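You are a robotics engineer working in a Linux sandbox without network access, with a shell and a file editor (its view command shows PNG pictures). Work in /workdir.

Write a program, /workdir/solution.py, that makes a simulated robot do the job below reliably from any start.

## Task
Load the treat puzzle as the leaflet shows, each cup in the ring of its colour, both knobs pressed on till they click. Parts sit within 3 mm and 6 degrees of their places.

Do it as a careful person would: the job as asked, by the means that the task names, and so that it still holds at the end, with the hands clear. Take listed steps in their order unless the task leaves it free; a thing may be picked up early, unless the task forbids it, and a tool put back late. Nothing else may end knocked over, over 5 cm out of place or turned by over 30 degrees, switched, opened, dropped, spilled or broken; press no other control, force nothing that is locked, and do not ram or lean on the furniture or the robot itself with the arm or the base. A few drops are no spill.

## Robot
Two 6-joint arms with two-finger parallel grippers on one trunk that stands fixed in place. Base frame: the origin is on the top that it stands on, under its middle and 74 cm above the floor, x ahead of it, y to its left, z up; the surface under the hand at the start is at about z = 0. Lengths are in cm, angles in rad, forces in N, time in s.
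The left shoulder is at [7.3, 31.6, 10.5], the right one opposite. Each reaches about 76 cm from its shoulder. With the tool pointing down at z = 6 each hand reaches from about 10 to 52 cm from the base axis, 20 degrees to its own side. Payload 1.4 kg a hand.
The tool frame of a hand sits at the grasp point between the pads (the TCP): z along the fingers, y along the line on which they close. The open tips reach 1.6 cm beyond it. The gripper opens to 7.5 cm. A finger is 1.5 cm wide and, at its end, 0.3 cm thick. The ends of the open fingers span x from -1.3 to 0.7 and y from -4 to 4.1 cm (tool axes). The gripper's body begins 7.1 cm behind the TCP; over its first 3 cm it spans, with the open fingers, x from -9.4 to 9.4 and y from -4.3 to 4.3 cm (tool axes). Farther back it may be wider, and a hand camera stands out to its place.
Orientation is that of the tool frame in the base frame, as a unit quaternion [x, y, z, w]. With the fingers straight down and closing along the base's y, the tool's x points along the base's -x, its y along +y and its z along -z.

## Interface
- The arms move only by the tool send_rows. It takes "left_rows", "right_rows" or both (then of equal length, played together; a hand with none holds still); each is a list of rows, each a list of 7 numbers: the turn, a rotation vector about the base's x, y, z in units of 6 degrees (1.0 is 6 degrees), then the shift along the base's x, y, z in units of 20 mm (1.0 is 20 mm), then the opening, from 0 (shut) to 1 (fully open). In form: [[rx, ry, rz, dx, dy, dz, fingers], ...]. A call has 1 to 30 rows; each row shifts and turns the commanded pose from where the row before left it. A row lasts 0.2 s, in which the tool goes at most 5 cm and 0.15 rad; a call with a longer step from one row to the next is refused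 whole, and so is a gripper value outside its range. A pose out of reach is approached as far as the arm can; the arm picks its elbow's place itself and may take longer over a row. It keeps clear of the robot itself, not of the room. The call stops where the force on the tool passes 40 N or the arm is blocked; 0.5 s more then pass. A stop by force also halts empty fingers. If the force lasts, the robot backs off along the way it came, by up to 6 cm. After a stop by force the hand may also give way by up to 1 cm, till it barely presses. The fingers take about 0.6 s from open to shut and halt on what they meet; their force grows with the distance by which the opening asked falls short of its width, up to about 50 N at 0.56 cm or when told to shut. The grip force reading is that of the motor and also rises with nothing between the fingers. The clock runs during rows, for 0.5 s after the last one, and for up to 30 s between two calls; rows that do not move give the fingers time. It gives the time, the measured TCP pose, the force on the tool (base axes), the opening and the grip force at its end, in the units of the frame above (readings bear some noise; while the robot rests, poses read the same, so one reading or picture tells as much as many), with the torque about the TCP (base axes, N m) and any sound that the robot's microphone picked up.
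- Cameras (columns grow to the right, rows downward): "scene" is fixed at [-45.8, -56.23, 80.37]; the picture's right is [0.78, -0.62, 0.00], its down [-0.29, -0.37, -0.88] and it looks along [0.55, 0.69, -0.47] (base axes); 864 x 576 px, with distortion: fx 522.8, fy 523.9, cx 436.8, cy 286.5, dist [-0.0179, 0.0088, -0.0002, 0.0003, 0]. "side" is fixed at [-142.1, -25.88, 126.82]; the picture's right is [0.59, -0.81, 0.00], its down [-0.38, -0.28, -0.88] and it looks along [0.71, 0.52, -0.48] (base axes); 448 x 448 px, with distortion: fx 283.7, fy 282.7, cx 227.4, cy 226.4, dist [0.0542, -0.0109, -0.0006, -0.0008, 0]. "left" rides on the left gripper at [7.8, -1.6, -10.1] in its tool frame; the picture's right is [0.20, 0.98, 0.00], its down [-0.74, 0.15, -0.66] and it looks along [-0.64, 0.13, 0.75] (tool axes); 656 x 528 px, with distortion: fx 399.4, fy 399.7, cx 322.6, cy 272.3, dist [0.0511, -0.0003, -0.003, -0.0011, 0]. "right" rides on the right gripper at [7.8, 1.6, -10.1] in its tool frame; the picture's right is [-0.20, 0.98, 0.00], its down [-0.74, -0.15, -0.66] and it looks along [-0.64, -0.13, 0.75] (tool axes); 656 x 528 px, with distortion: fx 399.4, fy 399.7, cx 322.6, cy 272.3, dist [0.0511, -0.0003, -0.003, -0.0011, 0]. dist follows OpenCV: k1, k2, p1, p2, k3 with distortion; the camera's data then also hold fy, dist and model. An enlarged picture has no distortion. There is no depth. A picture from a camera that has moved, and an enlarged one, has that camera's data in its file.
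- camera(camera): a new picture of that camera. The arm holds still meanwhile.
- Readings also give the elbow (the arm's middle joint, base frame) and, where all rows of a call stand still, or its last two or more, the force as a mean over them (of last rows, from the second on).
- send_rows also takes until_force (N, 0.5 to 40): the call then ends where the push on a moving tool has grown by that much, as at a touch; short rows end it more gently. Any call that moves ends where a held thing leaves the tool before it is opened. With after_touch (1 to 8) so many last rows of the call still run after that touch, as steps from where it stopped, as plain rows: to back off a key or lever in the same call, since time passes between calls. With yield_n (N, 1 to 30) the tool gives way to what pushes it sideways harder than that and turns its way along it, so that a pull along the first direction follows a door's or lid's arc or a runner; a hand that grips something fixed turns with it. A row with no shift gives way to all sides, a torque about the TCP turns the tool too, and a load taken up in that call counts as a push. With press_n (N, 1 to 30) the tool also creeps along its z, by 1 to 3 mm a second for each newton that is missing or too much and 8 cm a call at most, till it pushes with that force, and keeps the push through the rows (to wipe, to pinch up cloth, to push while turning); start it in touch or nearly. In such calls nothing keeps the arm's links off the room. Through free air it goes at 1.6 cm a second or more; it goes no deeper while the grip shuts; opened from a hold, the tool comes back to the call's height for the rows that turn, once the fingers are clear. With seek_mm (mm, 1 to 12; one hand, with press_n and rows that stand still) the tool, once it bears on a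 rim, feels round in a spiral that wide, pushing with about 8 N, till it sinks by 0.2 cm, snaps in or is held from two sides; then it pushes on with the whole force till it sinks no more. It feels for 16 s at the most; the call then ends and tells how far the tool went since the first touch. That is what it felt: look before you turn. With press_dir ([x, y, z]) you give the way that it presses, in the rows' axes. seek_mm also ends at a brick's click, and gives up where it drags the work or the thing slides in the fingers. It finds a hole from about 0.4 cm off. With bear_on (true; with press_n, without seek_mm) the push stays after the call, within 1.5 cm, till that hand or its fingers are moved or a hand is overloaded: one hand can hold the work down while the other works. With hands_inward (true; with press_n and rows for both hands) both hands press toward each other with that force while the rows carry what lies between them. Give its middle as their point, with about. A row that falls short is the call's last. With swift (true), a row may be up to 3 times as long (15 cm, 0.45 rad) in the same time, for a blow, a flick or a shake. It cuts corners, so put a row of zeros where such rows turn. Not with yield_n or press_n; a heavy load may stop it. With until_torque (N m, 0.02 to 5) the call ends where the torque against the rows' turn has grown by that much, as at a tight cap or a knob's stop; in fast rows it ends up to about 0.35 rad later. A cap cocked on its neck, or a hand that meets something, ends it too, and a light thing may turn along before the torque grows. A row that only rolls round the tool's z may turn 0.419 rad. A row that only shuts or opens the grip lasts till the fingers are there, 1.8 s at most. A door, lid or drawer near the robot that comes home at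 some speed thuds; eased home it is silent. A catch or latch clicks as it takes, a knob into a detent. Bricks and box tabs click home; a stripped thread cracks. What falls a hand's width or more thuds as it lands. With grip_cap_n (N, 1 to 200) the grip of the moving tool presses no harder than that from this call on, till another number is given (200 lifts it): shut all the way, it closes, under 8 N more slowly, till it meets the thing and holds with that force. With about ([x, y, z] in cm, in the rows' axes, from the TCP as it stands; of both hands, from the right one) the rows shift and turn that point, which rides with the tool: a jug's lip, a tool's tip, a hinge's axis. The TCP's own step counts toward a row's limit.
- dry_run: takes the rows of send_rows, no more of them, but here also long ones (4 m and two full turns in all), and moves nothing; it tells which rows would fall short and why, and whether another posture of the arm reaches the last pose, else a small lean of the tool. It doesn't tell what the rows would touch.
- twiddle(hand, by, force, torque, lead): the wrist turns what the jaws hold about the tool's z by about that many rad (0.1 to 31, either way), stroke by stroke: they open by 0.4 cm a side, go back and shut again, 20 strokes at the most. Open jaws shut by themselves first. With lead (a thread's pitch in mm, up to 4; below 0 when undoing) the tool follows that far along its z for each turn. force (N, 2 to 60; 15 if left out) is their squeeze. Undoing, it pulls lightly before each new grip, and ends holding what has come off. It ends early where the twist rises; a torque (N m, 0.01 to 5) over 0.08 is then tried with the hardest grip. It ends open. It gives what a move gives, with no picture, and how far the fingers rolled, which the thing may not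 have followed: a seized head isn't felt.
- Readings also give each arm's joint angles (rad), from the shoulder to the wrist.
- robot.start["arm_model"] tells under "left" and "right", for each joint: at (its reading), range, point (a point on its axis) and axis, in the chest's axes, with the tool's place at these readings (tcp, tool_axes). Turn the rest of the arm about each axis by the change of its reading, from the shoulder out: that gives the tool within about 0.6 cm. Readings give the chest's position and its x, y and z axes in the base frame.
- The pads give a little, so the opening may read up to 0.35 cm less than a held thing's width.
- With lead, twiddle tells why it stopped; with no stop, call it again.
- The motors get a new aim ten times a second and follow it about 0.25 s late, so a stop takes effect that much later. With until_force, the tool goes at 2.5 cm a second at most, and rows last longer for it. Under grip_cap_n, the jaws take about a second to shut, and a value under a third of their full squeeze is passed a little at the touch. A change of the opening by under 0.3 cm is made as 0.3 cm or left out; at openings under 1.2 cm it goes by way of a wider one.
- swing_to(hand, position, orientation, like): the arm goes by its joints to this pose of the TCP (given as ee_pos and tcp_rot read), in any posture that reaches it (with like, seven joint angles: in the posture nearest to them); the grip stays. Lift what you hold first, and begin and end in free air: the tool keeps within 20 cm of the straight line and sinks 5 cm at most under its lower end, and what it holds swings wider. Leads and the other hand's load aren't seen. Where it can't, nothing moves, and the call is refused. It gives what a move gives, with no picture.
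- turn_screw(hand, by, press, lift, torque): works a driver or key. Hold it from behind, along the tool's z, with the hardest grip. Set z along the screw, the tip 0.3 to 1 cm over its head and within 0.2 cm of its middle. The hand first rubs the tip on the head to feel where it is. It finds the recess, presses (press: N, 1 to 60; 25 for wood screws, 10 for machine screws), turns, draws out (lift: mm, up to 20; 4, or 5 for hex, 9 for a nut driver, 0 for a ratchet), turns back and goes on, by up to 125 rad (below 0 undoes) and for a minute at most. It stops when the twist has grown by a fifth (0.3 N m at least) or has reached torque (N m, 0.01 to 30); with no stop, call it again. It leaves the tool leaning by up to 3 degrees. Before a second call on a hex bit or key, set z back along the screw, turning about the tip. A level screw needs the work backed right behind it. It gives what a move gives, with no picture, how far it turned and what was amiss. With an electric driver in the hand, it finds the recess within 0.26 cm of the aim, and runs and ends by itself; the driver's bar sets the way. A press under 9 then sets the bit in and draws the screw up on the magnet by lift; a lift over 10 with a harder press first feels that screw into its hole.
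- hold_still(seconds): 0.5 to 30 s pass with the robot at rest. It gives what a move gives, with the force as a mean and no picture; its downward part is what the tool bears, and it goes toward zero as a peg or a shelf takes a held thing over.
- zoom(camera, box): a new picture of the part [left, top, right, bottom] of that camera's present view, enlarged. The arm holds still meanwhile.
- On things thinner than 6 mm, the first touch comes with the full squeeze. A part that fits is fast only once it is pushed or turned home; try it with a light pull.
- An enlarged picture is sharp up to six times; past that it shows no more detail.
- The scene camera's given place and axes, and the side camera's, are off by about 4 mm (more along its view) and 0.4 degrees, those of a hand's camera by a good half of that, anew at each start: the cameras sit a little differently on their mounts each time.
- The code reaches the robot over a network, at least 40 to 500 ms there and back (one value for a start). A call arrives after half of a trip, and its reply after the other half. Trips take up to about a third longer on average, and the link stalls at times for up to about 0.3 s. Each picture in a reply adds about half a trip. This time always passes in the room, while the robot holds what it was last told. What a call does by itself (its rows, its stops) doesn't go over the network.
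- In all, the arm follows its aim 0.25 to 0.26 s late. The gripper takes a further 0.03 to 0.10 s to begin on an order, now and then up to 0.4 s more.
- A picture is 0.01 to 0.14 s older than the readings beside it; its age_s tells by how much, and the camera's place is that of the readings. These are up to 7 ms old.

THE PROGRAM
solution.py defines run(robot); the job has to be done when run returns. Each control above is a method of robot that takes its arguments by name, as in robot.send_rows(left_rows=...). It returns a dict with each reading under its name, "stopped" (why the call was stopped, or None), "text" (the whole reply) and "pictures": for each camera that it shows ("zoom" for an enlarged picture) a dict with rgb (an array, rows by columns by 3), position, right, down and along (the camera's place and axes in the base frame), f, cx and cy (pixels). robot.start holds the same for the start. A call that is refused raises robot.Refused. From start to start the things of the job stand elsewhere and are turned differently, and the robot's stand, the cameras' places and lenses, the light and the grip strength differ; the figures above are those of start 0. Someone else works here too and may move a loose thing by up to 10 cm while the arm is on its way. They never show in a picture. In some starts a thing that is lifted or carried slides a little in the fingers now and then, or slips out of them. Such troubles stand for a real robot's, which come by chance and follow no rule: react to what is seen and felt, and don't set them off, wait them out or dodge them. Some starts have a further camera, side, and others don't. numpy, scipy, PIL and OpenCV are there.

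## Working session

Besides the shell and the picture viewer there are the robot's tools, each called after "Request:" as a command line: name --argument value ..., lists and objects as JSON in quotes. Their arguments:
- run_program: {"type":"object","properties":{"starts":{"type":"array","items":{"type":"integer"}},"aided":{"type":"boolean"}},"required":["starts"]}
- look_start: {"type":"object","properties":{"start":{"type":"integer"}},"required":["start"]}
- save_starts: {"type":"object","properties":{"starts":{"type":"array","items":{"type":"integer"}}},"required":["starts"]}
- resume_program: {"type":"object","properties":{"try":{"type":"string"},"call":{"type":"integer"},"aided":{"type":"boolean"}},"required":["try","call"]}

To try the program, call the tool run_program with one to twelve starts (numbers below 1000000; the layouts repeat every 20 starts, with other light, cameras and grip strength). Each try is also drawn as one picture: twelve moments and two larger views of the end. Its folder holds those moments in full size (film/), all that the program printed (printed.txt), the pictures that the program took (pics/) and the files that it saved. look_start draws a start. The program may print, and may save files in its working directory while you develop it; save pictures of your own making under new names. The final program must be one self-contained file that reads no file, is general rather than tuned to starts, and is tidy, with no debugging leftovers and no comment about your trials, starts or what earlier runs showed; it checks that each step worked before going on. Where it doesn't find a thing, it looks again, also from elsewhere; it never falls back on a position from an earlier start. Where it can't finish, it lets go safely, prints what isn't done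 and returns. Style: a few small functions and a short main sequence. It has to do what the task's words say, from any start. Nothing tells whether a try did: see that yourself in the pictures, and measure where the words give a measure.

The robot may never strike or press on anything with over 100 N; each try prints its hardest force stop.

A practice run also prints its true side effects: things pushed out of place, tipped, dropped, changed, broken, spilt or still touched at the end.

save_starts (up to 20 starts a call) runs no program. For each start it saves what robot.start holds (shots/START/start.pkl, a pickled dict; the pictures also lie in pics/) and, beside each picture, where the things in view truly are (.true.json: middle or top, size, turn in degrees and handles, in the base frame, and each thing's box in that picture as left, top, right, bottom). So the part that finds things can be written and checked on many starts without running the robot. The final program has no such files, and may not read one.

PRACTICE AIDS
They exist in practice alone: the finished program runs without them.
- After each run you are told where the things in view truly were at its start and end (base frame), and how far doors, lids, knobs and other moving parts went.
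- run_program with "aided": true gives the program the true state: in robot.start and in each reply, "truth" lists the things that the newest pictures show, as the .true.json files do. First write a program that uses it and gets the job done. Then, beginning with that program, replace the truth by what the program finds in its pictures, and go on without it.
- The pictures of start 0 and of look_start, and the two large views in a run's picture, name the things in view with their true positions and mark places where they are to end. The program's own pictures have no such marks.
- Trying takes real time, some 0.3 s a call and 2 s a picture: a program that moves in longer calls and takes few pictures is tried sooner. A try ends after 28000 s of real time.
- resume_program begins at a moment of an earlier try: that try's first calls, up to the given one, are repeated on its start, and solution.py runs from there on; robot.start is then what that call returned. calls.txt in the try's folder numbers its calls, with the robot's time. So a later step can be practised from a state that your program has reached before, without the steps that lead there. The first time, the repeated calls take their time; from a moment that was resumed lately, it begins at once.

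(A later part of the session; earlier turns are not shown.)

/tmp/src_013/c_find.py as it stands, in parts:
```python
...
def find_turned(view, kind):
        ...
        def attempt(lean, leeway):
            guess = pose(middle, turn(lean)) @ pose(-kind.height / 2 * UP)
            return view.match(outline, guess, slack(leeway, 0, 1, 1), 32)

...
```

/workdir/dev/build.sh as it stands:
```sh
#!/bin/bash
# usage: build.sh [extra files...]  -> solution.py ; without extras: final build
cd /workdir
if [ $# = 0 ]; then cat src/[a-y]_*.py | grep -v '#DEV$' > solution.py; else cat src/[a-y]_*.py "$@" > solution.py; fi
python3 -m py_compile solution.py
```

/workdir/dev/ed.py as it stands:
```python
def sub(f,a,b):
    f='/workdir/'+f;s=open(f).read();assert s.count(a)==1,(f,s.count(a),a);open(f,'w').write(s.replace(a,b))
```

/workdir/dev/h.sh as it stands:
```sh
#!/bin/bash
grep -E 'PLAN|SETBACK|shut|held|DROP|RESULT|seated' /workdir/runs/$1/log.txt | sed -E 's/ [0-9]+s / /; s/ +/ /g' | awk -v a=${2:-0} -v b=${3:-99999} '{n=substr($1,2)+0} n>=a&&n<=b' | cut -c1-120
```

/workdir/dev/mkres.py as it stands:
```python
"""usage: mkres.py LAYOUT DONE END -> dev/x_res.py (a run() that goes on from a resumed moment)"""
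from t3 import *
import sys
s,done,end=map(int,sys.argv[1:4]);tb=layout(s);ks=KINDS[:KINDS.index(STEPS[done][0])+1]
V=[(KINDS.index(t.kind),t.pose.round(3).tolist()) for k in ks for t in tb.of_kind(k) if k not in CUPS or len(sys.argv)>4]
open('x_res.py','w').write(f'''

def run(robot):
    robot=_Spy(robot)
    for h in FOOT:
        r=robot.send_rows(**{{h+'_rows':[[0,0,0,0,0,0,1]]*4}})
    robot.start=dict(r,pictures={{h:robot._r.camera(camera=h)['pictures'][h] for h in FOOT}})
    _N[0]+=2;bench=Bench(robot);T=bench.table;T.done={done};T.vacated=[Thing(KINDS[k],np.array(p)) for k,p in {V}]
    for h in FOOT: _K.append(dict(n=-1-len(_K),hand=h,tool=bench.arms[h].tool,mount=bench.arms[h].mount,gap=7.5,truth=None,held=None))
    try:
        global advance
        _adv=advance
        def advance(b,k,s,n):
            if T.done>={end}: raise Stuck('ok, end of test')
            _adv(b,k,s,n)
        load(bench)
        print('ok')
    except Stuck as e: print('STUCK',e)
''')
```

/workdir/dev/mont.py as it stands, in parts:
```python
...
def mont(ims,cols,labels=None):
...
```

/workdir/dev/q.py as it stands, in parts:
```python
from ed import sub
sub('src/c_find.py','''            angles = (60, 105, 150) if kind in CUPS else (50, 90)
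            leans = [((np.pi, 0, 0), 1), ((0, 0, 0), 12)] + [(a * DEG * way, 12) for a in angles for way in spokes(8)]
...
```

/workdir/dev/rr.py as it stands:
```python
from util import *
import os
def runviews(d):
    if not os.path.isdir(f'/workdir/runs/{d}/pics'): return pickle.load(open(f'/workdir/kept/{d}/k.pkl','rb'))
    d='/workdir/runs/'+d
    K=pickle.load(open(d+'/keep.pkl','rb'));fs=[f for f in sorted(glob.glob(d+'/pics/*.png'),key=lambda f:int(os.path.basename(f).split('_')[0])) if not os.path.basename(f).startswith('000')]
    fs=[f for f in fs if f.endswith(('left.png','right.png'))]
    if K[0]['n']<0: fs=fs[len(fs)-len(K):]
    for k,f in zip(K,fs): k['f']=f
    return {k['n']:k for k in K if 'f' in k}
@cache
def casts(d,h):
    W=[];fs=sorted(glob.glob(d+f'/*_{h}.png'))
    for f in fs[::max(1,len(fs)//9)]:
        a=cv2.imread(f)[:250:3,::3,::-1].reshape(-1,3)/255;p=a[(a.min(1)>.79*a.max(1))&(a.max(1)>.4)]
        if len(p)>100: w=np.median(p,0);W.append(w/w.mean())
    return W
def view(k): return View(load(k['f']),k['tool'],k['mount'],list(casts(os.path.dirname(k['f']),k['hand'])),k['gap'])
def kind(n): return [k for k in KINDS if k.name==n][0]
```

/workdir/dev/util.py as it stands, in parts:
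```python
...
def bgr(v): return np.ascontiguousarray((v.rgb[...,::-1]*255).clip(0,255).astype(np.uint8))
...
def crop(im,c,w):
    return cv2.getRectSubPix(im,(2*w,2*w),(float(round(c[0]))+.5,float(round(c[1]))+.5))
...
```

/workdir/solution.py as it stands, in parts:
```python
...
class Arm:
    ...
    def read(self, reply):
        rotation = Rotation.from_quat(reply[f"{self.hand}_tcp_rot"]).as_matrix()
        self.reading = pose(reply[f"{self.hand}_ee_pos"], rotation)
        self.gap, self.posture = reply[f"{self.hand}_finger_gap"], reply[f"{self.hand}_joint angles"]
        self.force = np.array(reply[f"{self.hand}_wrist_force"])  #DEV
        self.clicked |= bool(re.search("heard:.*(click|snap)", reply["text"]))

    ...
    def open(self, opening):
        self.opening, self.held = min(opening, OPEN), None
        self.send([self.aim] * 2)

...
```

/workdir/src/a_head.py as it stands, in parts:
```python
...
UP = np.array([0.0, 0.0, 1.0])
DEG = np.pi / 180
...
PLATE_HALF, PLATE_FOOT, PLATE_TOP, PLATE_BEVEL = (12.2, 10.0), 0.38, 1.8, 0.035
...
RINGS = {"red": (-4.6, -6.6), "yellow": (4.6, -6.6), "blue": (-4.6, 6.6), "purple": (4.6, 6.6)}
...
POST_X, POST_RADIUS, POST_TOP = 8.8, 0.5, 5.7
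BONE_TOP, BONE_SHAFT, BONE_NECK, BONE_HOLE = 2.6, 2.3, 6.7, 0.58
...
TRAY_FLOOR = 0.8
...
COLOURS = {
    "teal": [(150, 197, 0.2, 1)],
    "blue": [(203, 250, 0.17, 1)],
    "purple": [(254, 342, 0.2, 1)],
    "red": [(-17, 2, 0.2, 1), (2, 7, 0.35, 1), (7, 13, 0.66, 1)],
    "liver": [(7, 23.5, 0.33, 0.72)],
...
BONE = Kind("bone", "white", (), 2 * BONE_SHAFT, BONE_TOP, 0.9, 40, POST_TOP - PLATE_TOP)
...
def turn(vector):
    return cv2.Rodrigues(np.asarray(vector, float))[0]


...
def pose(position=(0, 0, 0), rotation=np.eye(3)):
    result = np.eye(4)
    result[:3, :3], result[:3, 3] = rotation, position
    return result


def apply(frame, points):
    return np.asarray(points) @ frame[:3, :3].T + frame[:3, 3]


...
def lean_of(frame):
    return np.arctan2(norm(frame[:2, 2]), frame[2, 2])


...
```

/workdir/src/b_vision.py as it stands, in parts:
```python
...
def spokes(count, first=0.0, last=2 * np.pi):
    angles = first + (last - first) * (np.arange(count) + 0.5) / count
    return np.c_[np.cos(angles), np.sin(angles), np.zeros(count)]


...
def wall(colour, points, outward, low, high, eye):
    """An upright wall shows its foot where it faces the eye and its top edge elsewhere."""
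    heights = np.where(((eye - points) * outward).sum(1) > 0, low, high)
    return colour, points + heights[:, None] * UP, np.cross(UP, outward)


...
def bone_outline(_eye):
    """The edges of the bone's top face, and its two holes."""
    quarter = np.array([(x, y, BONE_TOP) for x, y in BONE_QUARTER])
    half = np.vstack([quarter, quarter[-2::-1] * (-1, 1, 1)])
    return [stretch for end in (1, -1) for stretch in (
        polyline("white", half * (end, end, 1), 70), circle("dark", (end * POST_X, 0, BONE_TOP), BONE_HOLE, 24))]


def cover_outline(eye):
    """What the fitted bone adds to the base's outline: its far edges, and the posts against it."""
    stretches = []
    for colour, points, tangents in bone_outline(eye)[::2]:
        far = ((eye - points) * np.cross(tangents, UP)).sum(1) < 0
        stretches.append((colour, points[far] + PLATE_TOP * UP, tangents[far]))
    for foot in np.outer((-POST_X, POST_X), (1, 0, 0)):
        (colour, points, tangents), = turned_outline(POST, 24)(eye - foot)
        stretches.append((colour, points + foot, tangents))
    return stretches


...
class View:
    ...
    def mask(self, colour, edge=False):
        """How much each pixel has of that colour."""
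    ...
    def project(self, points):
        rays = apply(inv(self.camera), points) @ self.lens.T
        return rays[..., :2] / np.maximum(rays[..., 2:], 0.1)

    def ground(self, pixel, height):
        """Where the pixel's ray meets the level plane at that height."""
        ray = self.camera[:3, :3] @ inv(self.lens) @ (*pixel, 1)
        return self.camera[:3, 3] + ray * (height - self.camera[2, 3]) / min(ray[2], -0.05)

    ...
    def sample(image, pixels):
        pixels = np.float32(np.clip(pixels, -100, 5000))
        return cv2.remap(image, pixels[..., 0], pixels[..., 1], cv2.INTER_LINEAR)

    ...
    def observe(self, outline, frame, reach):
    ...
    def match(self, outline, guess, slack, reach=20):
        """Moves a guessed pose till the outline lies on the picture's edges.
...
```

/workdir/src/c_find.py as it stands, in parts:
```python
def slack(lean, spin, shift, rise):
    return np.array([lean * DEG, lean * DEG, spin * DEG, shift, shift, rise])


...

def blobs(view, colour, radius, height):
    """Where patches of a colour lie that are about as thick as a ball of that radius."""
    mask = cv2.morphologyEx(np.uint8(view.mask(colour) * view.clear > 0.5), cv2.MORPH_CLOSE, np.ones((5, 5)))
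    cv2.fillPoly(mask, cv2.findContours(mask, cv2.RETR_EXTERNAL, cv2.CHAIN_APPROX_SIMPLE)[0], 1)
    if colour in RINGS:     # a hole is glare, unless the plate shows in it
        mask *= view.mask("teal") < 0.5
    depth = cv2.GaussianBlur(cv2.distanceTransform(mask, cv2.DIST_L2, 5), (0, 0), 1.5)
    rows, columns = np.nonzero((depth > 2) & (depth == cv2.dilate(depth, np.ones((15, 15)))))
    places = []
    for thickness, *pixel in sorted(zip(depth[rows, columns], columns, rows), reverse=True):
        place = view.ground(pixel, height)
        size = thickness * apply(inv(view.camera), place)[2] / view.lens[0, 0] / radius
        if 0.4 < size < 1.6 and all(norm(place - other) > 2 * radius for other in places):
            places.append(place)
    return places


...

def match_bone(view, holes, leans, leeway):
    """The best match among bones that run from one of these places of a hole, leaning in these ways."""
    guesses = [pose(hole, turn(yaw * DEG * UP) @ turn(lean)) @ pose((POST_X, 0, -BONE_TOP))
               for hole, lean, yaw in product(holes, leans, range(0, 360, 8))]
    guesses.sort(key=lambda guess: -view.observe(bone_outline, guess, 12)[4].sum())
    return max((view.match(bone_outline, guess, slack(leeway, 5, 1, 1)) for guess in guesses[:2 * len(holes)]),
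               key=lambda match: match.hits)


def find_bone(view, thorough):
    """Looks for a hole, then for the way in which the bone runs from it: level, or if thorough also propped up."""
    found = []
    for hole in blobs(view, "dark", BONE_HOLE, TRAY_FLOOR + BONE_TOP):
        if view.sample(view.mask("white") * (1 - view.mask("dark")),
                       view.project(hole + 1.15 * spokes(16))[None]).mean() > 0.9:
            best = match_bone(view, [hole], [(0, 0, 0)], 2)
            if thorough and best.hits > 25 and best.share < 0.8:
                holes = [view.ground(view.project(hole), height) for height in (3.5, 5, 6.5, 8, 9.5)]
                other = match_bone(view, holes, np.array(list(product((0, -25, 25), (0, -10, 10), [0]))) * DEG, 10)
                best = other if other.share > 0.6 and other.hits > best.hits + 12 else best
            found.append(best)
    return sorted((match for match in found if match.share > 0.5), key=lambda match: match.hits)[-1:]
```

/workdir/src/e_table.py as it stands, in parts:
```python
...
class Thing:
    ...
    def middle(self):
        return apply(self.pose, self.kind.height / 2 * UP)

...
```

View /tmp/a.png

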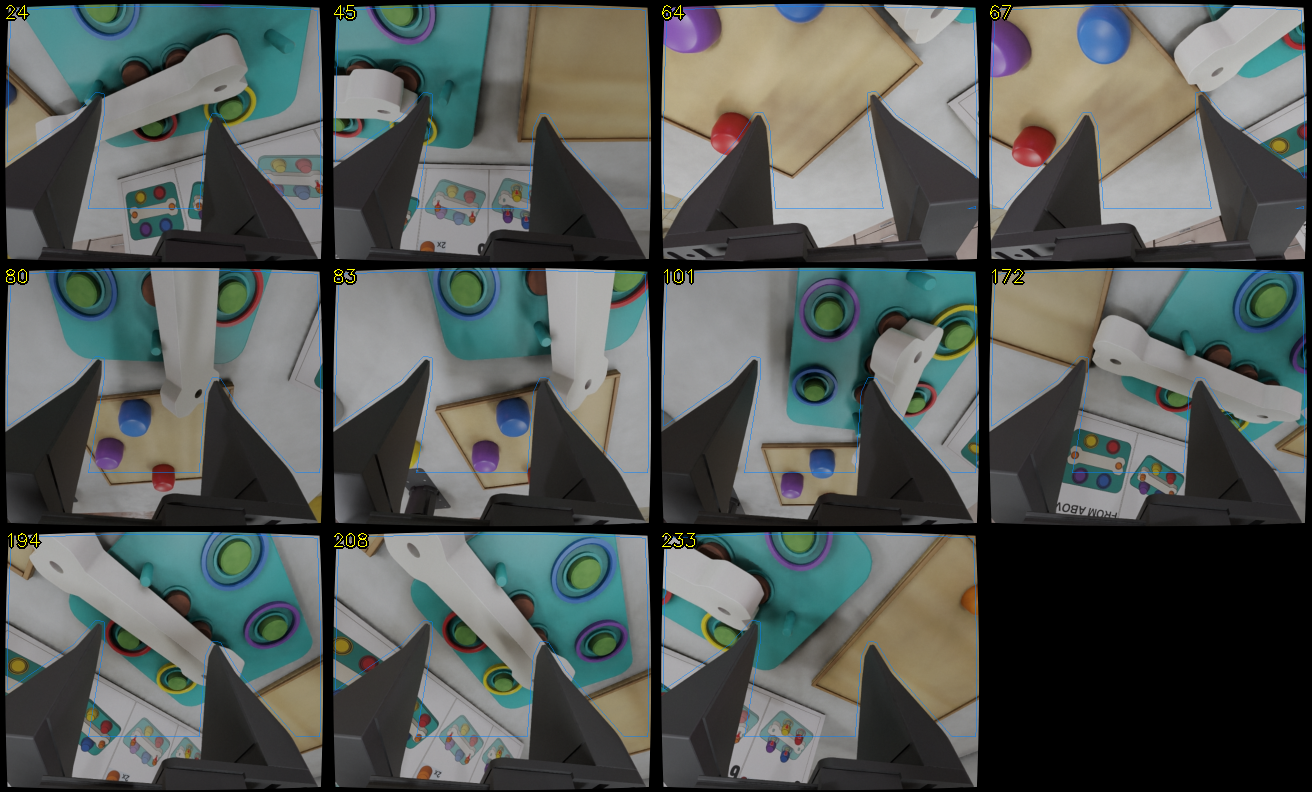

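```bash
cd /workdir/dev && cat > b4.py <<'E'
from rr import *
import time
K=runviews('029_start44');P=np.array([[ 0.09,0.79,0.6,35.36],[-0.99,0.1,0.02,7.71],[-0.05,-0.6,0.8,3.66],[0,0,0,1]])
def sil(eye):
    return [wall(c,p*(1,1,0),np.cross(t,UP),0,BONE_TOP,eye) if c=='white' else (c,p,t) for c,p,t in bone_outline(eye)]
def mb(view,holes,leans,leeway,o):
    guesses = [pose(hole, turn(yaw * DEG * UP) @ turn(lean)) @ pose((POST_X, 0, -BONE_TOP)) for hole, lean, yaw in product(holes, leans, range(0, 360, 8))]
    guesses.sort(key=lambda guess: -view.observe(o, guess, 12)[4].sum())
    return max((view.match(o, guess, slack(leeway, 5, 1, 1)) for guess in guesses[:2 * len(holes)]),key=lambda match: match.hits)
def d(m): return f'{m.hits}/{m.share:.2f} {m.pose[:3,3].round(1)} {lean_of(m.pose)/DEG:.0f}'
for n in (24,67,80,83,101,172,194,208,233):
    v=view(K[n])
    for hole in blobs(v,'dark',BONE_HOLE,3.4):
        w=v.sample(v.mask("white") * (1 - v.mask("dark")),v.project(hole + 1.15 * spokes(16))[None]).mean()
        if w>.9:
            b=match_bone(v,[hole],[(0,0,0)],2);holes=[v.ground(v.project(hole),h) for h in (3.5,5,6.5,8,9.5)];L=np.array(list(product((0,-25,25),(0,-10,10),[0])))*DEG
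            print(n,hole.round(1),round(w,2),'|',d(b),'|',d(mb(v,holes,L,10,bone_outline)),'|',d(mb(v,holes,L,10,sil)))
E
python3 b4.py
```

```text
80 [37.6 -2.5  3.4] 1.0 | 45/0.47 [35.5  7.9  3.7] 3 | 42/0.42 [33.8  9.2  7.4] 38 | 96/0.97 [34.9  7.6  3.4] 37
101 [36.1 17.6  3.4] 0.98 | 26/0.15 [33.3  8.7 -0.1] 1 | 49/0.27 [42.1 10.7 -0.5] 36 | 36/0.34 [36.  10.2  1.7] 12
```

```bash
cd /workdir/dev && python3 - <<'E'
from rr import *
K=runviews('029_start44');P=np.array([[ 0.09,0.79,0.6,35.36],[-0.99,0.1,0.02,7.71],[-0.05,-0.6,0.8,3.66],[0,0,0,1]])
for n,px in ((24,(446,178)),(67,(468,144)),(172,(262,194)),(194,(112,76)),(208,(172,44)),(233,(134,162)),(83,(520,242))):
    v=view(K[n]);val=v.hsv[...,2];x,y=px;p=val[y-5:y+6,x-5:x+6];r=(val/cv2.dilate(val,np.ones((25,25))))[y-5:y+6,x-5:x+6]
    B=[h for h in blobs(v,'dark',BONE_HOLE,3.4) if norm(v.project(h)-px)<15]
    print(n,np.percentile(r,[10,50,90]),[v.sample(v.mask("white") * (1 - v.mask("dark")),v.project(h + 1.15 * spokes(16))[None]).mean() for h in B])
E
```

```text
24 [0.61 0.76 0.98] []
67 [0.62 0.68 0.93] []
172 [0.34 0.47 0.83] []
194 [0.63 0.66 0.82] []
208 [0.61 0.64 0.67] []
233 [0.6  0.7  0.96] []
83 [0.48 0.62 0.92] []<stdin>:4: RuntimeWarning: invalid value encountered in divide
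```

```bash
cd /workdir/dev && python3 - <<'E'
from ed import *
sub('src/c_find.py','''    cv2.fillPoly(mask, cv2.findContours(mask, cv2.RETR_EXTERNAL, cv2.CHAIN_APPROX_SIMPLE)[0], 1)
    if colour in RINGS:     # a hole is glare, unless the plate shows in it
''','''    if colour in COLOURS:   # a gap in a patch is glare
        cv2.fillPoly(mask, cv2.findContours(mask, cv2.RETR_EXTERNAL, cv2.CHAIN_APPROX_SIMPLE)[0], 1)
    if colour in RINGS:     # unless the plate shows in it
''')
E
./build.sh dev/hooks.py; python3 b4.py
```

```text
80 [37.6 -2.5  3.4] 1.0 | 45/0.47 [35.5  7.9  3.7] 3 | 42/0.42 [33.8  9.2  7.4] 38 | 96/0.97 [34.9  7.6  3.4] 37
101 [36.1 17.6  3.4] 0.98 | 26/0.15 [33.3  8.7 -0.1] 1 | 49/0.27 [42.1 10.7 -0.5] 36 | 36/0.34 [36.  10.2  1.7] 12
```

```bash
cd /workdir/dev && cat S.py; python3 - <<'E'
from rr import *
K=runviews('029_start44');ims=[]
for n,px in ((24,(446,178)),(67,(468,144)),(172,(262,194)),(194,(112,76)),(208,(172,44)),(233,(134,162))):
    v=view(K[n]);im=bgr(v);cs,_=cv2.findContours(np.uint8(v.mask('dark')),cv2.RETR_LIST,1);cv2.drawContours(im,cs,-1,(0,0,255));ims.append(cv2.resize(crop(im,px,50),None,fx=2,fy=2))
    m=cv2.morphologyEx(np.uint8(v.mask('dark')*v.clear>.5),cv2.MORPH_CLOSE,np.ones((5,5)));d=cv2.GaussianBlur(cv2.distanceTransform(m,cv2.DIST_L2,5),(0,0),1.5);x,y=px;t=d[y-8:y+9,x-8:x+9].max()
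    print(n,t,t*apply(inv(v.camera),v.ground(px,3.4))[2]/400/.58,[norm(v.project(h)-px).round() for h in blobs(v,'dark',BONE_HOLE,3.4) if norm(v.project(h)-px)<40])
cv2.imwrite('/tmp/a.png',mont(ims,6,[24,67,172,194,208,233]))
E
```

```text
import glob as _g
exec(''.join(open(f).read() for f in sorted(_g.glob('/workdir/src/[a-y]_*.py'))))
QUIET=[True]
def say(*a):
    if not QUIET[0]: print(*a)
def strain(*a): pass
def keep(*a): pass

Table.done=property(lambda s:STEPS.index(s.todo[0]) if s.todo else 14,lambda s,v:setattr(s,'todo',list(STEPS[v:])))
def find(v,t,k): return find_bone(v,True) if k is BONE else find_turned(v,t,k,True)
24 3.282332 0.2912010509280464 []
67 3.0074887 0.25469034985717515 []
172 3.5576625 0.3337660298710626 []
194 3.4721587 0.26485922411884233 []
208 5.3342113 0.3922428826735864 []
233 2.1491516 0.18840499457624935 [np.float64(36.0)]
```

View /tmp/a.png

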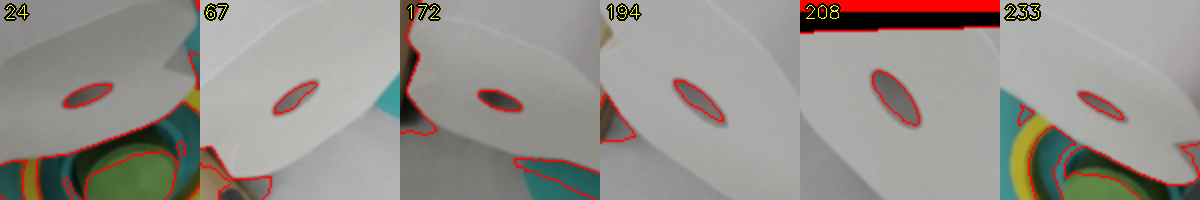

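```bash
cd /workdir/dev && python3 - <<'E'
from ed import *
sub('src/c_find.py','def blobs(view, colour, radius, height):','def blobs(view, colour, radius, height, least=0.4):')
sub('src/c_find.py','if 0.4 < size < 1.6','if least < size < 1.6')
sub('src/c_find.py','blobs(view, "dark", BONE_HOLE, TRAY_FLOOR + BONE_TOP):','blobs(view, "dark", BONE_HOLE, TRAY_FLOOR + BONE_TOP, least=0.22):')
sub('src/c_find.py','''def match_bone(view, holes, leans, leeway):''','''def match_bone(view, outline, holes, leans, leeway):''')
sub('src/c_find.py','view.observe(bone_outline, guess, 12)','view.observe(outline, guess, 12)')
sub('src/c_find.py','view.match(bone_outline, guess, slack(leeway','view.match(outline, guess, slack(leeway')
sub('src/c_find.py','''            best = match_bone(view, [hole], [(0, 0, 0)], 2)
            if thorough and best.hits > 25 and best.share < 0.8:
                holes = [view.ground(view.project(hole), height) for height in (3.5, 5, 6.5, 8, 9.5)]
                other = match_bone(view, holes, np.array(list(product((0, -25, 25), (0, -10, 10), [0]))) * DEG, 10)
                best = other if other.share > 0.6 and other.hits > best.hits + 12 else best
''','''            best = match_bone(view, bone_outline, [hole], [(0, 0, 0)], 2)
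            if thorough and best.share < 0.8:
                holes = [view.ground(view.project(hole), height) for height in (3.5, 5, 6.5, 8, 9.5)]
                leans = np.array(list(product((0, -30, 30), (0, -10, 10), [0]))) * DEG
                other = match_bone(view, bone_silhouette, holes, leans, 10)
                best = other if other.share > 0.7 and other.hits > best.hits + 12 else best
''')
sub('src/b_vision.py','''def cover_outline(eye):
    """What the fitted bone adds to the base's outline: its far edges, and the posts against it."""
    stretches = []
    for colour, points, tangents in bone_outline(eye)[::2]:
        far = ((eye - points) * np.cross(tangents, UP)).sum(1) < 0
        stretches.append((colour, points[far] + PLATE_TOP * UP, tangents[far]))
''','''def bone_silhouette(eye):
    """The same, but with the foot of each wall that faces the eye."""
    return [wall(colour, points * (1, 1, 0), np.cross(tangents, UP), BONE_TOP * (colour == "dark"), BONE_TOP, eye)
            for colour, points, tangents in bone_outline(eye)]


def cover_outline(eye):
    """What the fitted bone adds to the base's outline: its far edges, and the posts against it."""
    stretches = [(colour, points[(far := points[:, 2] > 0)] + PLATE_TOP * UP, tangents[far])
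                 for colour, points, tangents in bone_silhouette(eye)[::2]]
''')
E
cat > b5.py <<'E'
"""all bone sightings against the truth (or just listed)"""
from rr import *
import sys,time,re
for spec in sys.argv[1:]:
    run,a,b=spec.split(',');o=[];t0=time.time();c=0;mx=0
    for n,k in runviews(run).items():
        if not int(a)<=n<=int(b) or k['held'] or k['tool'][2,3]<9: continue
        v=view(k);t1=time.time();F=[m for m in find_bone(v,True) if m.hits>50];c+=1;mx=max(mx,time.time()-t1)
        T=[t for t in k['truth'] or [] if t['name']=='bone cover']
        for m in F:
            th=Thing(BONE,m.pose);o.append(f"{n}:{m.hits}/{m.share:.2f},L{th.lean/DEG:.0f}"+(f"/{T[0]['tilt']},d{norm(th.middle-T[0]['centre']):.1f}" if T else f'{th.middle.round()}'))
    print(spec,f'{(time.time()-t0)/max(c,1):.1f}s max {mx:.0f}',' '.join(o),flush=True)
E
(python3 b5.py 029_start44,0,999 026_start40,293,370 026_start42,281,370 > /tmp/o1 2>&1 & python3 b5.py 026_start46,309,370 026_start52,294,400 024_start203,0,300 024_start205,0,280 024_start209,0,310 024_start218,0,280 > /tmp/o2 2>&1; wait); cat /tmp/o1 /tmp/o2
```

```text
029_start44,0,999 0.9s max 7 24:124/0.95,L37/37,d0.9 67:71/0.92,L37/37,d0.9 80:96/0.97,L37/37,d1.2 83:89/0.95,L37/37,d1.4 101:86/0.96,L38/37,d0.9 172:159/0.90,L37/37,d1.1 194:132/0.95,L37/37,d0.9 208:125/1.00,L37/37,d1.0
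026_start40,293,370 1.5s max 7 300:142/1.00,L1/1,d0.4 317:131/0.98,L1/1,d0.2
026_start42,281,370 1.5s max 3 289:115/0.93,L25/25,d0.2 306:103/0.94,L25/25,d1.0
026_start46,309,370 0.2s max 0 313:188/1.00,L2/1,d1.4 317:121/1.00,L2/1,d1.1
026_start52,294,400 4.1s max 10 301:142/0.92,L9/10,d0.1 315:166/0.92,L10/10,d0.2
024_start203,0,300 1.0s max 4 287:143/0.99,L1[ 39. -17.   2.]
024_start205,0,280 0.6s max 4 255:163/0.95,L1[ 38. -14.   2.] 259:126/0.98,L1[ 38. -14.   2.]
024_start209,0,310 0.7s max 11 297:148/0.99,L1[ 39. -17.   2.] 301:107/0.88,L1[ 39. -18.   2.]
024_start218,0,280 1.1s max 3 117:158/0.99,L0[ 38. -24.   2.] 258:100/0.97,L0[ 38. -24.   2.] 272:120/1.00,L1[ 38. -24.   2.]
```

```bash
cd /workdir; dev/build.sh dev/hooks.py dev/x_res.py
```

```text
(no output)
```

Request:
resume_program --try "026_start44" --call 310

```text
start 44: the program ran to its end; ended at 566 s after 81 calls; force stops 0; side effects: none; picture: runs/030_start44/film.png
truly, at the start (base frame, cm): puzzle base middle [34.3, 14.3, 2.9], turned 84.0 degrees; mint treat middle [38.9, 50.8, 1.6], turned 50.0 degrees; liver treat middle [40.0, 44.6, 1.6], turned 42.0 degrees; mint treat middle [32.9, 42.7, 1.6], turned -112.0 degrees; liver treat middle [27.9, 48.9, 1.6], turned -63.0 degrees; mint treat middle [27.9, 40.7, 1.6], turned 61.0 degrees; liver treat middle [35.7, 34.9, 1.6], turned -46.0 degrees; mint treat middle [23.4, 43.0, 1.6], turned -86.0 degrees; hiding cup middle [29.5, -6.4, 2.7], turned 160.0 degrees; hiding cup middle [32.8, -23.8, 2.7], turned -73.0 degrees; hiding cup middle [10.1, -12.6, 1.9], turned -60.0 degrees; hiding cup middle [23.8, -14.9, 2.7], turned -71.0 degrees; bone cover middle [39.6, -15.2, 2.1], turned -85.0 degrees;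 lock knob middle [21.3, 52.0, 2.1], turned -13.0 degrees; lock knob middle [21.7, 38.3, 2.1], turned -30.0 degrees; treat parts board middle [30.6, 43.5, 0.6], turned -86.0 degrees
truly, at the end (base frame, cm): puzzle base middle [34.3, 14.3, 2.9], turned 84.0 degrees; mint treat middle [28.1, 19.5, 2.6], turned 45.0 degrees; liver treat middle [34.4, 14.4, 2.6], turned -69.0 degrees; mint treat middle [41.3, 18.2, 2.6], turned 107.0 degrees; liver treat middle [34.6, 18.7, 2.6], turned 143.0 degrees; mint treat middle [40.4, 9.0, 2.6], turned 101.0 degrees; liver treat middle [33.8, 9.9, 2.6], turned -21.0 degrees; mint treat middle [27.2, 10.3, 2.6], turned -121.0 degrees; hiding cup middle [29.5, -6.4, 2.7], turned 160.0 degrees; hiding cup middle [32.8, -23.8, 2.7], turned -73.0 degrees; hiding cup middle [10.1, -12.6, 1.9], turned -60.0 degrees; hiding cup middle [23.8, -14.9, 2.7], turned -71.0 degrees; bone cover middle [34.4, 14.3, 3.1], turned -96.0 degrees; lock knob middle [21.3, 52.0, 2.1], turned -13.0 degrees; lock knob middle [21.7, 38.3, 2.1], turned -30.0 degrees; puzzle leaflet middle [59.7, 18.5, 13.3], turned -88.0 degrees
STUCK ok, end of test
```

```bash
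cd /workdir/dev && ./h.sh 030_start44 | head -40; sed -n '376,384p' ../runs/026_start40/calls.txt;  sed -n '622,629p' ../runs/026_start42/calls.txt
```

```text
#37 PLAN bone True left 5.5 tilt -12 [35.8 13.2 6. ] -81 [34.4 18.9 4.4] -95 tilt -16
#46 shut [ 0.2 0.2 -0.1] 5.18
#50 held [ 0.2 -0.1 -0.1] [-0. -0.2 -0.1] 120 120 0.68 
#77 seated? [0.2 0.9 3.3]
#81 RESULT bone [ 0.3 -0.5 0.2] 146 0.86
376 513.0 s send_rows
377 517.5 s send_rows
378 518.3 s swing_to
379 519.5 s send_rows
380 520.2 s send_rows
381 521.2 s send_rows
382 521.2 s camera
383 522.2 s dry_run
384 525.6 s send_rows
622 856.6 s send_rows
623 857.4 s swing_to
624 858.4 s send_rows
625 859.2 s send_rows
626 860.3 s send_rows
627 860.4 s camera
628 862.0 s dry_run
629 862.1 s dry_run
```

```bash
cd /workdir/dev; python3 mkres.py 0 8 9; cd ..; dev/build.sh dev/hooks.py dev/x_res.py
```

```text
(no output)
```

Request:
resume_program --try "026_start40" --call 382

```text
start 40: the program ran to its end; ended at 865 s after 231 calls; force stops 0; side effects: none; picture: runs/031_start40/film.png
truly, at the start (base frame, cm): puzzle base middle [31.4, 13.5, 2.9], turned -168.0 degrees; mint treat middle [36.6, 50.8, 1.6], turned 28.0 degrees; liver treat middle [23.8, 51.2, 1.6], turned 75.0 degrees; mint treat middle [20.4, 42.2, 1.6], turned -16.0 degrees; liver treat middle [27.1, 35.2, 1.6], turned 59.0 degrees; mint treat middle [30.6, 52.5, 1.6], turned -38.0 degrees; liver treat middle [37.0, 34.3, 1.6], turned -103.0 degrees; mint treat middle [25.6, 43.2, 1.6], turned -128.0 degrees; hiding cup middle [30.1, -12.0, 2.7], turned -90.0 degrees; hiding cup middle [29.3, -18.4, 2.7], turned -13.0 degrees; hiding cup middle [8.9, -7.2, 1.9], turned 41.0 degrees; hiding cup middle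 [13.3, -20.2, 1.9], turned 121.0 degrees; bone cover middle [38.4, -17.1, 2.1], turned -90.0 degrees; lock knob middle [41.8, 48.9, 2.1], turned 153.0 degrees; lock knob middle [21.5, 35.3, 2.1], turned 82.0 degrees; treat parts board middle [30.7, 43.3, 0.6], turned -95.0 degrees
truly, at the end (base frame, cm): puzzle base middle [31.4, 13.5, 2.9], turned -168.0 degrees; mint treat middle [28.3, 6.1, 2.6], turned 9.0 degrees; liver treat middle [31.4, 13.5, 2.6], turned 25.0 degrees; mint treat middle [34.6, 21.0, 2.6], turned -155.0 degrees; liver treat middle [35.6, 14.5, 2.6], turned -65.0 degrees; mint treat middle [25.6, 19.0, 2.6], turned -114.0 degrees; liver treat middle [27.2, 12.6, 2.6], turned -108.0 degrees; mint treat middle [37.3, 8.1, 2.6], turned -104.0 degrees; hiding cup middle [30.1, -12.0, 2.7], turned -90.0 degrees; hiding cup middle [34.5, 21.0, 3.7], turned -59.0 degrees; hiding cup middle [8.9, -7.2, 1.9], turned 41.0 degrees; hiding cup middle [13.3, -20.2, 1.9], turned 121.0 degrees; bone cover middle [31.4, 13.6, 3.1], turned -168.0 degrees; lock knob middle [41.2, 48.8, 2.1], turned 154.0 degrees; lock knob middle [21.0, 35.0, 2.1], turned 83.0 degrees; treat parts board middle [30.0, 43.0, 0.6], turned -94.0 degrees
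STUCK ok, end of test
```

```bash
cd /workdir/dev; ./h.sh 031_start40 | head -40; python3 mkres.py 2 13 14 x; cd ..; dev/build.sh dev/hooks.py dev/x_res.py
```

```text
#19 PLAN red cup False left 8.9 tilt -36 [25.9 24.8 2.8] -61 [26.7 35.9 4. ] 119 tilt 45
#31 shut [ 0.2 0.3 -1.1] 4.6
#51 PLAN red cup False left 7.6 tilt -23 [29.5 32.9 3.1] 83 [26.7 35.9 4. ] 119 tilt 45
#62 shut [ 0.3 -0.7 -0.4] 4.51
#80 PLAN red cup False left 7.2 tilt 0 [25.8 34.5 3.4] -48 [25.8 42.8 4.3] 112 tilt -23
#92 shut [-0.3 0.2 0. ] 4.58
#119 PLAN red cup False left 3.9 tilt 45 [24.7 44.8 4.1] 132 [ 38. -16.4 4.1] -60 tilt -45
#130 shut [ 0.8 1.8 -0.9] 4.77
#168 PLAN red cup False right 2.4 tilt -8 [ 38.3 -17.2 5.1] 15 [ 38.4 -11.3 3.6] 90 tilt -8
#181 shut [ 0.3 -1.3 -1.5] 4.62
#201 PLAN red cup True left 2.1 tilt -23 [ 38.1 -11. 3.5] -45 [34.3 21.1 4.6] -78 tilt -24
#214 shut [-0.4 1. -1.3] 4.58
#218 held [0.6 0. 0.4] [-0.1 -0. 0. ] 44 46 0.92 
#227 seated? [0.6 0.6 1.3]
#231 RESULT red cup [-0.4 -0.3 0.1] 30 1.0
```

Request:
resume_program --try "026_start42" --call 627

```text
start 42: the program ran to its end; ended at 1006 s after 100 calls; force stops 0; side effects: none; picture: runs/032_start42/film.png
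truly, at the start (base frame, cm): puzzle base middle [20.9, 9.2, 2.9], turned -100.0 degrees; mint treat middle [38.3, 39.0, 1.6], turned -134.0 degrees; liver treat middle [36.2, 32.5, 1.6], turned 96.0 degrees; mint treat middle [23.9, 27.4, 1.6], turned 129.0 degrees; mint treat middle [42.8, 21.3, 0.8], turned -65.0 degrees; liver treat middle [30.7, 30.2, 1.6], turned -90.0 degrees; hiding cup middle [30.6, -12.6, 2.7], turned 143.0 degrees; hiding cup middle [28.6, -25.4, 2.7], turned 73.0 degrees; hiding cup middle [13.9, -11.7, 1.9], turned -118.0 degrees; hiding cup middle [20.8, -24.5, 2.7], turned 29.0 degrees; bone cover middle [37.3, -23.1, 2.1], turned -98.0 degrees; lock knob middle [19.8, 43.8, 2.1], turned -25.0 degrees; cup parts board middle [29.6, -21.9, 0.6], turned -98.0 degrees; treat parts board middle [30.5, 38.0, 0.6], turned -90.0 degrees; puzzle leaflet middle [59.8, 10.6, 13.3], turned -92.0 degrees
truly, at the end (base frame, cm): puzzle base middle [20.9, 9.2, 2.9], turned -100.0 degrees; hiding cup middle [28.3, 12.5, 3.7], turned 160.0 degrees; hiding cup middle [15.2, 14.9, 3.7], turned 122.0 degrees; hiding cup middle [13.6, 5.9, 3.7], turned -172.0 degrees; hiding cup middle [26.5, 3.5, 3.7], turned -153.0 degrees; bone cover middle [20.8, 9.2, 3.1], turned -100.0 degrees; lock knob middle [22.5, 17.9, 5.7], turned -153.0 degrees; lock knob middle [19.3, 0.5, 5.7], turned 125.0 degrees; treat parts board middle [30.9, 38.1, 0.6], turned -90.0 degrees; cup parts board middle [29.6, -21.9, 0.6], turned -98.0 degrees; puzzle leaflet middle [59.8, 10.6, 13.3], turned -92.0 degrees
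Trying again: the knob is not where it was seen
ok
```

```bash
cd /workdir/dev; ./h.sh 032_start42 | head -40
```

```text
#15 PLAN knob False right 17.9 tilt -37 [27.4 16.8 4. ] 129 [ 13.6 -11.5 2.5] 152 tilt 18
#17 SETBACK the knob is not where it was seen
#27 PLAN knob False left 19.2 tilt 0 [25.3 14.6 6. ] -28 [37.6 38.8 3.4] 16 tilt -37
#37 shut [ 1.5 -0.9 2.6] 2.78
#55 PLAN knob True left 0.5 tilt 0 [38.8 39.1 2.8] 75 [19.6 0.6 6.7] 36 tilt 0
#64 shut [0.3 0.5 0. ] 2.69
#68 held [-0.2 0.2 -0.1] [-0. -0. -0.] 32 32 0.84 
```

```bash
cd /workdir/dev; ls ../runs | tail -4; grep -E 'seen.*red|STRAIN|NOTE' ../runs/031_start40/log.txt | sed -E 's/ [0-9]+s / /; s/ +/ /g; s/(blue|purp|yell|knob)\[[^]]*\]//g' | cut -c1-110 | head -30; (time python3 t5.py) 2>&1 | cut -c1-170
```

```text
029_start44
030_start44
031_start40
032_start42
#17 seen left red [26.2 24.2 3.7]L-1.00
#21 seen left red [26. 25.7 3.8]L-1.00
#49 seen left  red [29.5 33.5 3.9]L-1.00
#53 seen left red [30.9 32.8 4.7]L-0.99  
#78 seen left  red [24.7 35.8 2.9]L-0.37
#83 seen left  red [26.2 35. 3.5]L-0.30
#109 STRAIN [ -1.5 -4.5 -15.3] [-0.7 -1.5 14.5]
#110 STRAIN [ -1.6 -4.6 -18.1] [-1.1 -1.6 17.6]
#111 STRAIN [ -1.9 -4.5 -20.7] [-1. -3. 21.3]
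#112 STRAIN [ -2. -4.6 -23.2] [-1.2 -2.5 24.4]
#117 seen left red [25.9 42.5 3.7]L-0.29
#121 seen left  red [24.6 42.2 2.2]L-0.13
#136 STRAIN [ 0.3 5.9 -14.1] [-1.5 2.5 2.5]
#137 STRAIN [ -5. 9. -13.] [1.4 0.3 0.9]
#138 STRAIN [ -4.9 8.8 -21.5] [ 1.1 -0.5 3.3]
#139 STRAIN [ -6.2 9.8 -22.6] [ 1.3 -0.9 2.3]
#144 seen left red [ 38.5 -17.2 2.3]
#170 seen right red [ 38.8 -15.8 0.6]
#193 STRAIN [ -2.9 1.9 -15.4] [1.3 1. 9.4]
#198 seen right red [ 38.5 -11.3 0.7] 
#203 seen left red [ 38. -12.7 1.4]
0 liver treat [33. 17.] base 90: l4.5t-37R/37 ->25 (0s) 
1 red cup [19. -4.]  90: l1.5t-36R/45 ->9 (1s) 
2 purple cup [ 23. -12.]  107: l3.4t36R/-45 ->26 (1s) 
3 knob [35. 36.]  90: l7.4R/-0 ->90 (0s) r1.9t37R/-37 ->16 (3s) 
4 liver treat [43. 43.]  90: l2.3t-37R/37 ->16 (0s) 
5 red cup [24. -7.]  180: r8.8t-45R/36 ->99 (1s) r4.0t-36R/45 ->27 (1s) 
6 purple cup [24. 10.]  107: l6.6R/-0 ->107 (1s) l2.3t-45R/45 ->17 (0s) 
7 knob [20. 43.]  90: l2.2t-37R/37 ->16 (1s) 
8 liver treat [30. 13.] base 90: l9.9t30R/-37 ->30 (0s) 
9 red cup [ 7. -5.]  180: l7.4t-45R/36 ->99 (1s) l2.8t36R/-45 ->18 (1s) 
10 purple cup [22. -6.]  90: r1.5t-45R/45 ->0 (1s) 
11 knob [25. 40.]  90: l1.9t-37R/37 ->16 (1s) 
12 liver treat [29. 12.] base 90: l3.0t30R/-37 ->23 (0s) 
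13 red cup [ 29. -10.]  180: l8.8t-45R/36 ->99 (1s) l3.3t45R/-45 ->22 (1s) 
14 purple cup [15. 10.]  90: l1.7t-36R/45 ->9 (1s) 
15 knob [ 9. 16.] base 90: r10.9t-37R/37 ->25 (1s) 
16 liver treat [34. 11.]  90: l17.8R/18 ->107 (0s) l6.2t-37R/37 ->39 (0s) l1.1R/-30 ->9 (0s) 
17 red cup [23.  1.]  107: r2.9t45R/-45 ->17 (1s) 
18 purple cup [ 29. -18.]  107: l3.3t-36R/45 ->26 (1s) 
19 knob [19. 51.]  90: l3.5t30R/-37 ->23 (1s) 
0 red cup [18.  5.]  180: l7.5t-36R/45 ->99 (1s) l3.4t45R/-45 ->22 (1s) 
1 purple cup [29. -8.]  90: l1.5t-36R/45 ->9 (2s) 
2 knob [21. 30.]  90: l4.4t-30R/37 ->30 (1s) 
3 liver treat [41. 30.]  90: l3.5t-37R/37 ->16 (0s) 
4 red cup [24. -3.]  107: r4.1t-45R/45 ->26 (1s) 
5 purple cup [13.  0.]  107: r2.4t45R/-45 ->17 (1s) 
6 knob [25. 56.]  90: l1.9t37R/-37 ->16 (2s) 
7 liver treat [23. 17.] base 90: l4.3t37R/-37 ->25 (0s) 
8 red cup [ 33. -27.]  180: r9.1t-45R/36 ->99 (1s) r3.2t45R/-45 ->22 (1s) 
9 purple cup [ 22. -11.]  180: r7.4t-45R/36 ->99 (2s) r3.7t45R/-45 ->22 (1s) 
10 knob [23. 22.]  90: l7.5R/18 ->108 (1s) l6.8R/-0 ->108 (1s) l4.7t-37R/37 ->35 (0s) 
11 liver treat [47. 22.]  90: l9.4t-18R/-0 ->108 (0s) l5.2t37R/-37 ->35 (0s) 
12 red cup [ 33. -18.]  107: r8.5R/-0 ->107 (0s) r3.4t-36R/45 ->26 (1s) 
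13 purple cup [ 20. -18.]  107: l2.4t-45R/45 ->17 (0s) 
14 knob [20. 50.]  90: l4.0t-37R/37 ->25 (2s) 
15 liver treat [14. 27.]  90: l15.9t30R/-37 ->30 (0s) 
16 red cup [ 26. -19.]  107: r3.9t-36R/45 ->26 (0s) 
17 purple cup [28. -6.]  90: r1.5t-45R/45 ->0 (1s) 
18 knob [36. 18.]  90: l22.6R/-0 ->90 (0s) l1.9t-37R/37 ->16 (2s) 
19 liver treat [34. 29.]  90: l2.6t30R/-37 ->23 (0s) 

real	0m43.649s
user	0m43.180s
sys	0m0.106s
```

```bash
cd /workdir; dev/build.sh; awk 'length>120{print FILENAME": "FNR": "length": "$0}' solution.py; python3 -m pyflakes solution.py 2>&1 | head; wc solution.py; python3 - <<'E'
import re,ast
s=open('solution.py').read();t=ast.parse(s)
names=set()
for n in ast.walk(t):
    if isinstance(n,(ast.FunctionDef,ast.ClassDef)): names.add(n.name)
    if isinstance(n,ast.Name) and isinstance(n.ctx,ast.Store): names.add(n.id)
    if isinstance(n,ast.Attribute) and isinstance(n.ctx,ast.Store): names.add(n.attr)
    if isinstance(n,ast.alias): names.add(n.asname or n.name)
print([n for n in names if len(re.findall(r'\b'+n+r'\b',s))<2])
print(sorted(((n.end_lineno-n.lineno+1,n.name) for n in ast.walk(t) if isinstance(n,ast.FunctionDef)),reverse=True)[:10])
E
```

```text
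solution.py: 894: 124:             found = find_bone(view, needed) if kind is BONE else find_turned(view, off_ring(view, kind, base), kind, needed)
solution.py: 1042: 121:         stand = pose(thing.middle, stand[:3, :3] @ turn((-0.42 * np.sign(stand[2, 1]), 0, 0))) @ pose(-BONE_TOP / 2 * UP)
python3.13: No module named pyflakes
 1422  8404 66695 solution.py
[]
[(27, 'take'), (25, 'match'), (22, 'edges'), (20, 'loose_in'), (19, 'nudge'), (19, 'note_base'), (19, 'guess_base'), (17, 'note'), (17, 'mask'), (16, 'survey')]
```

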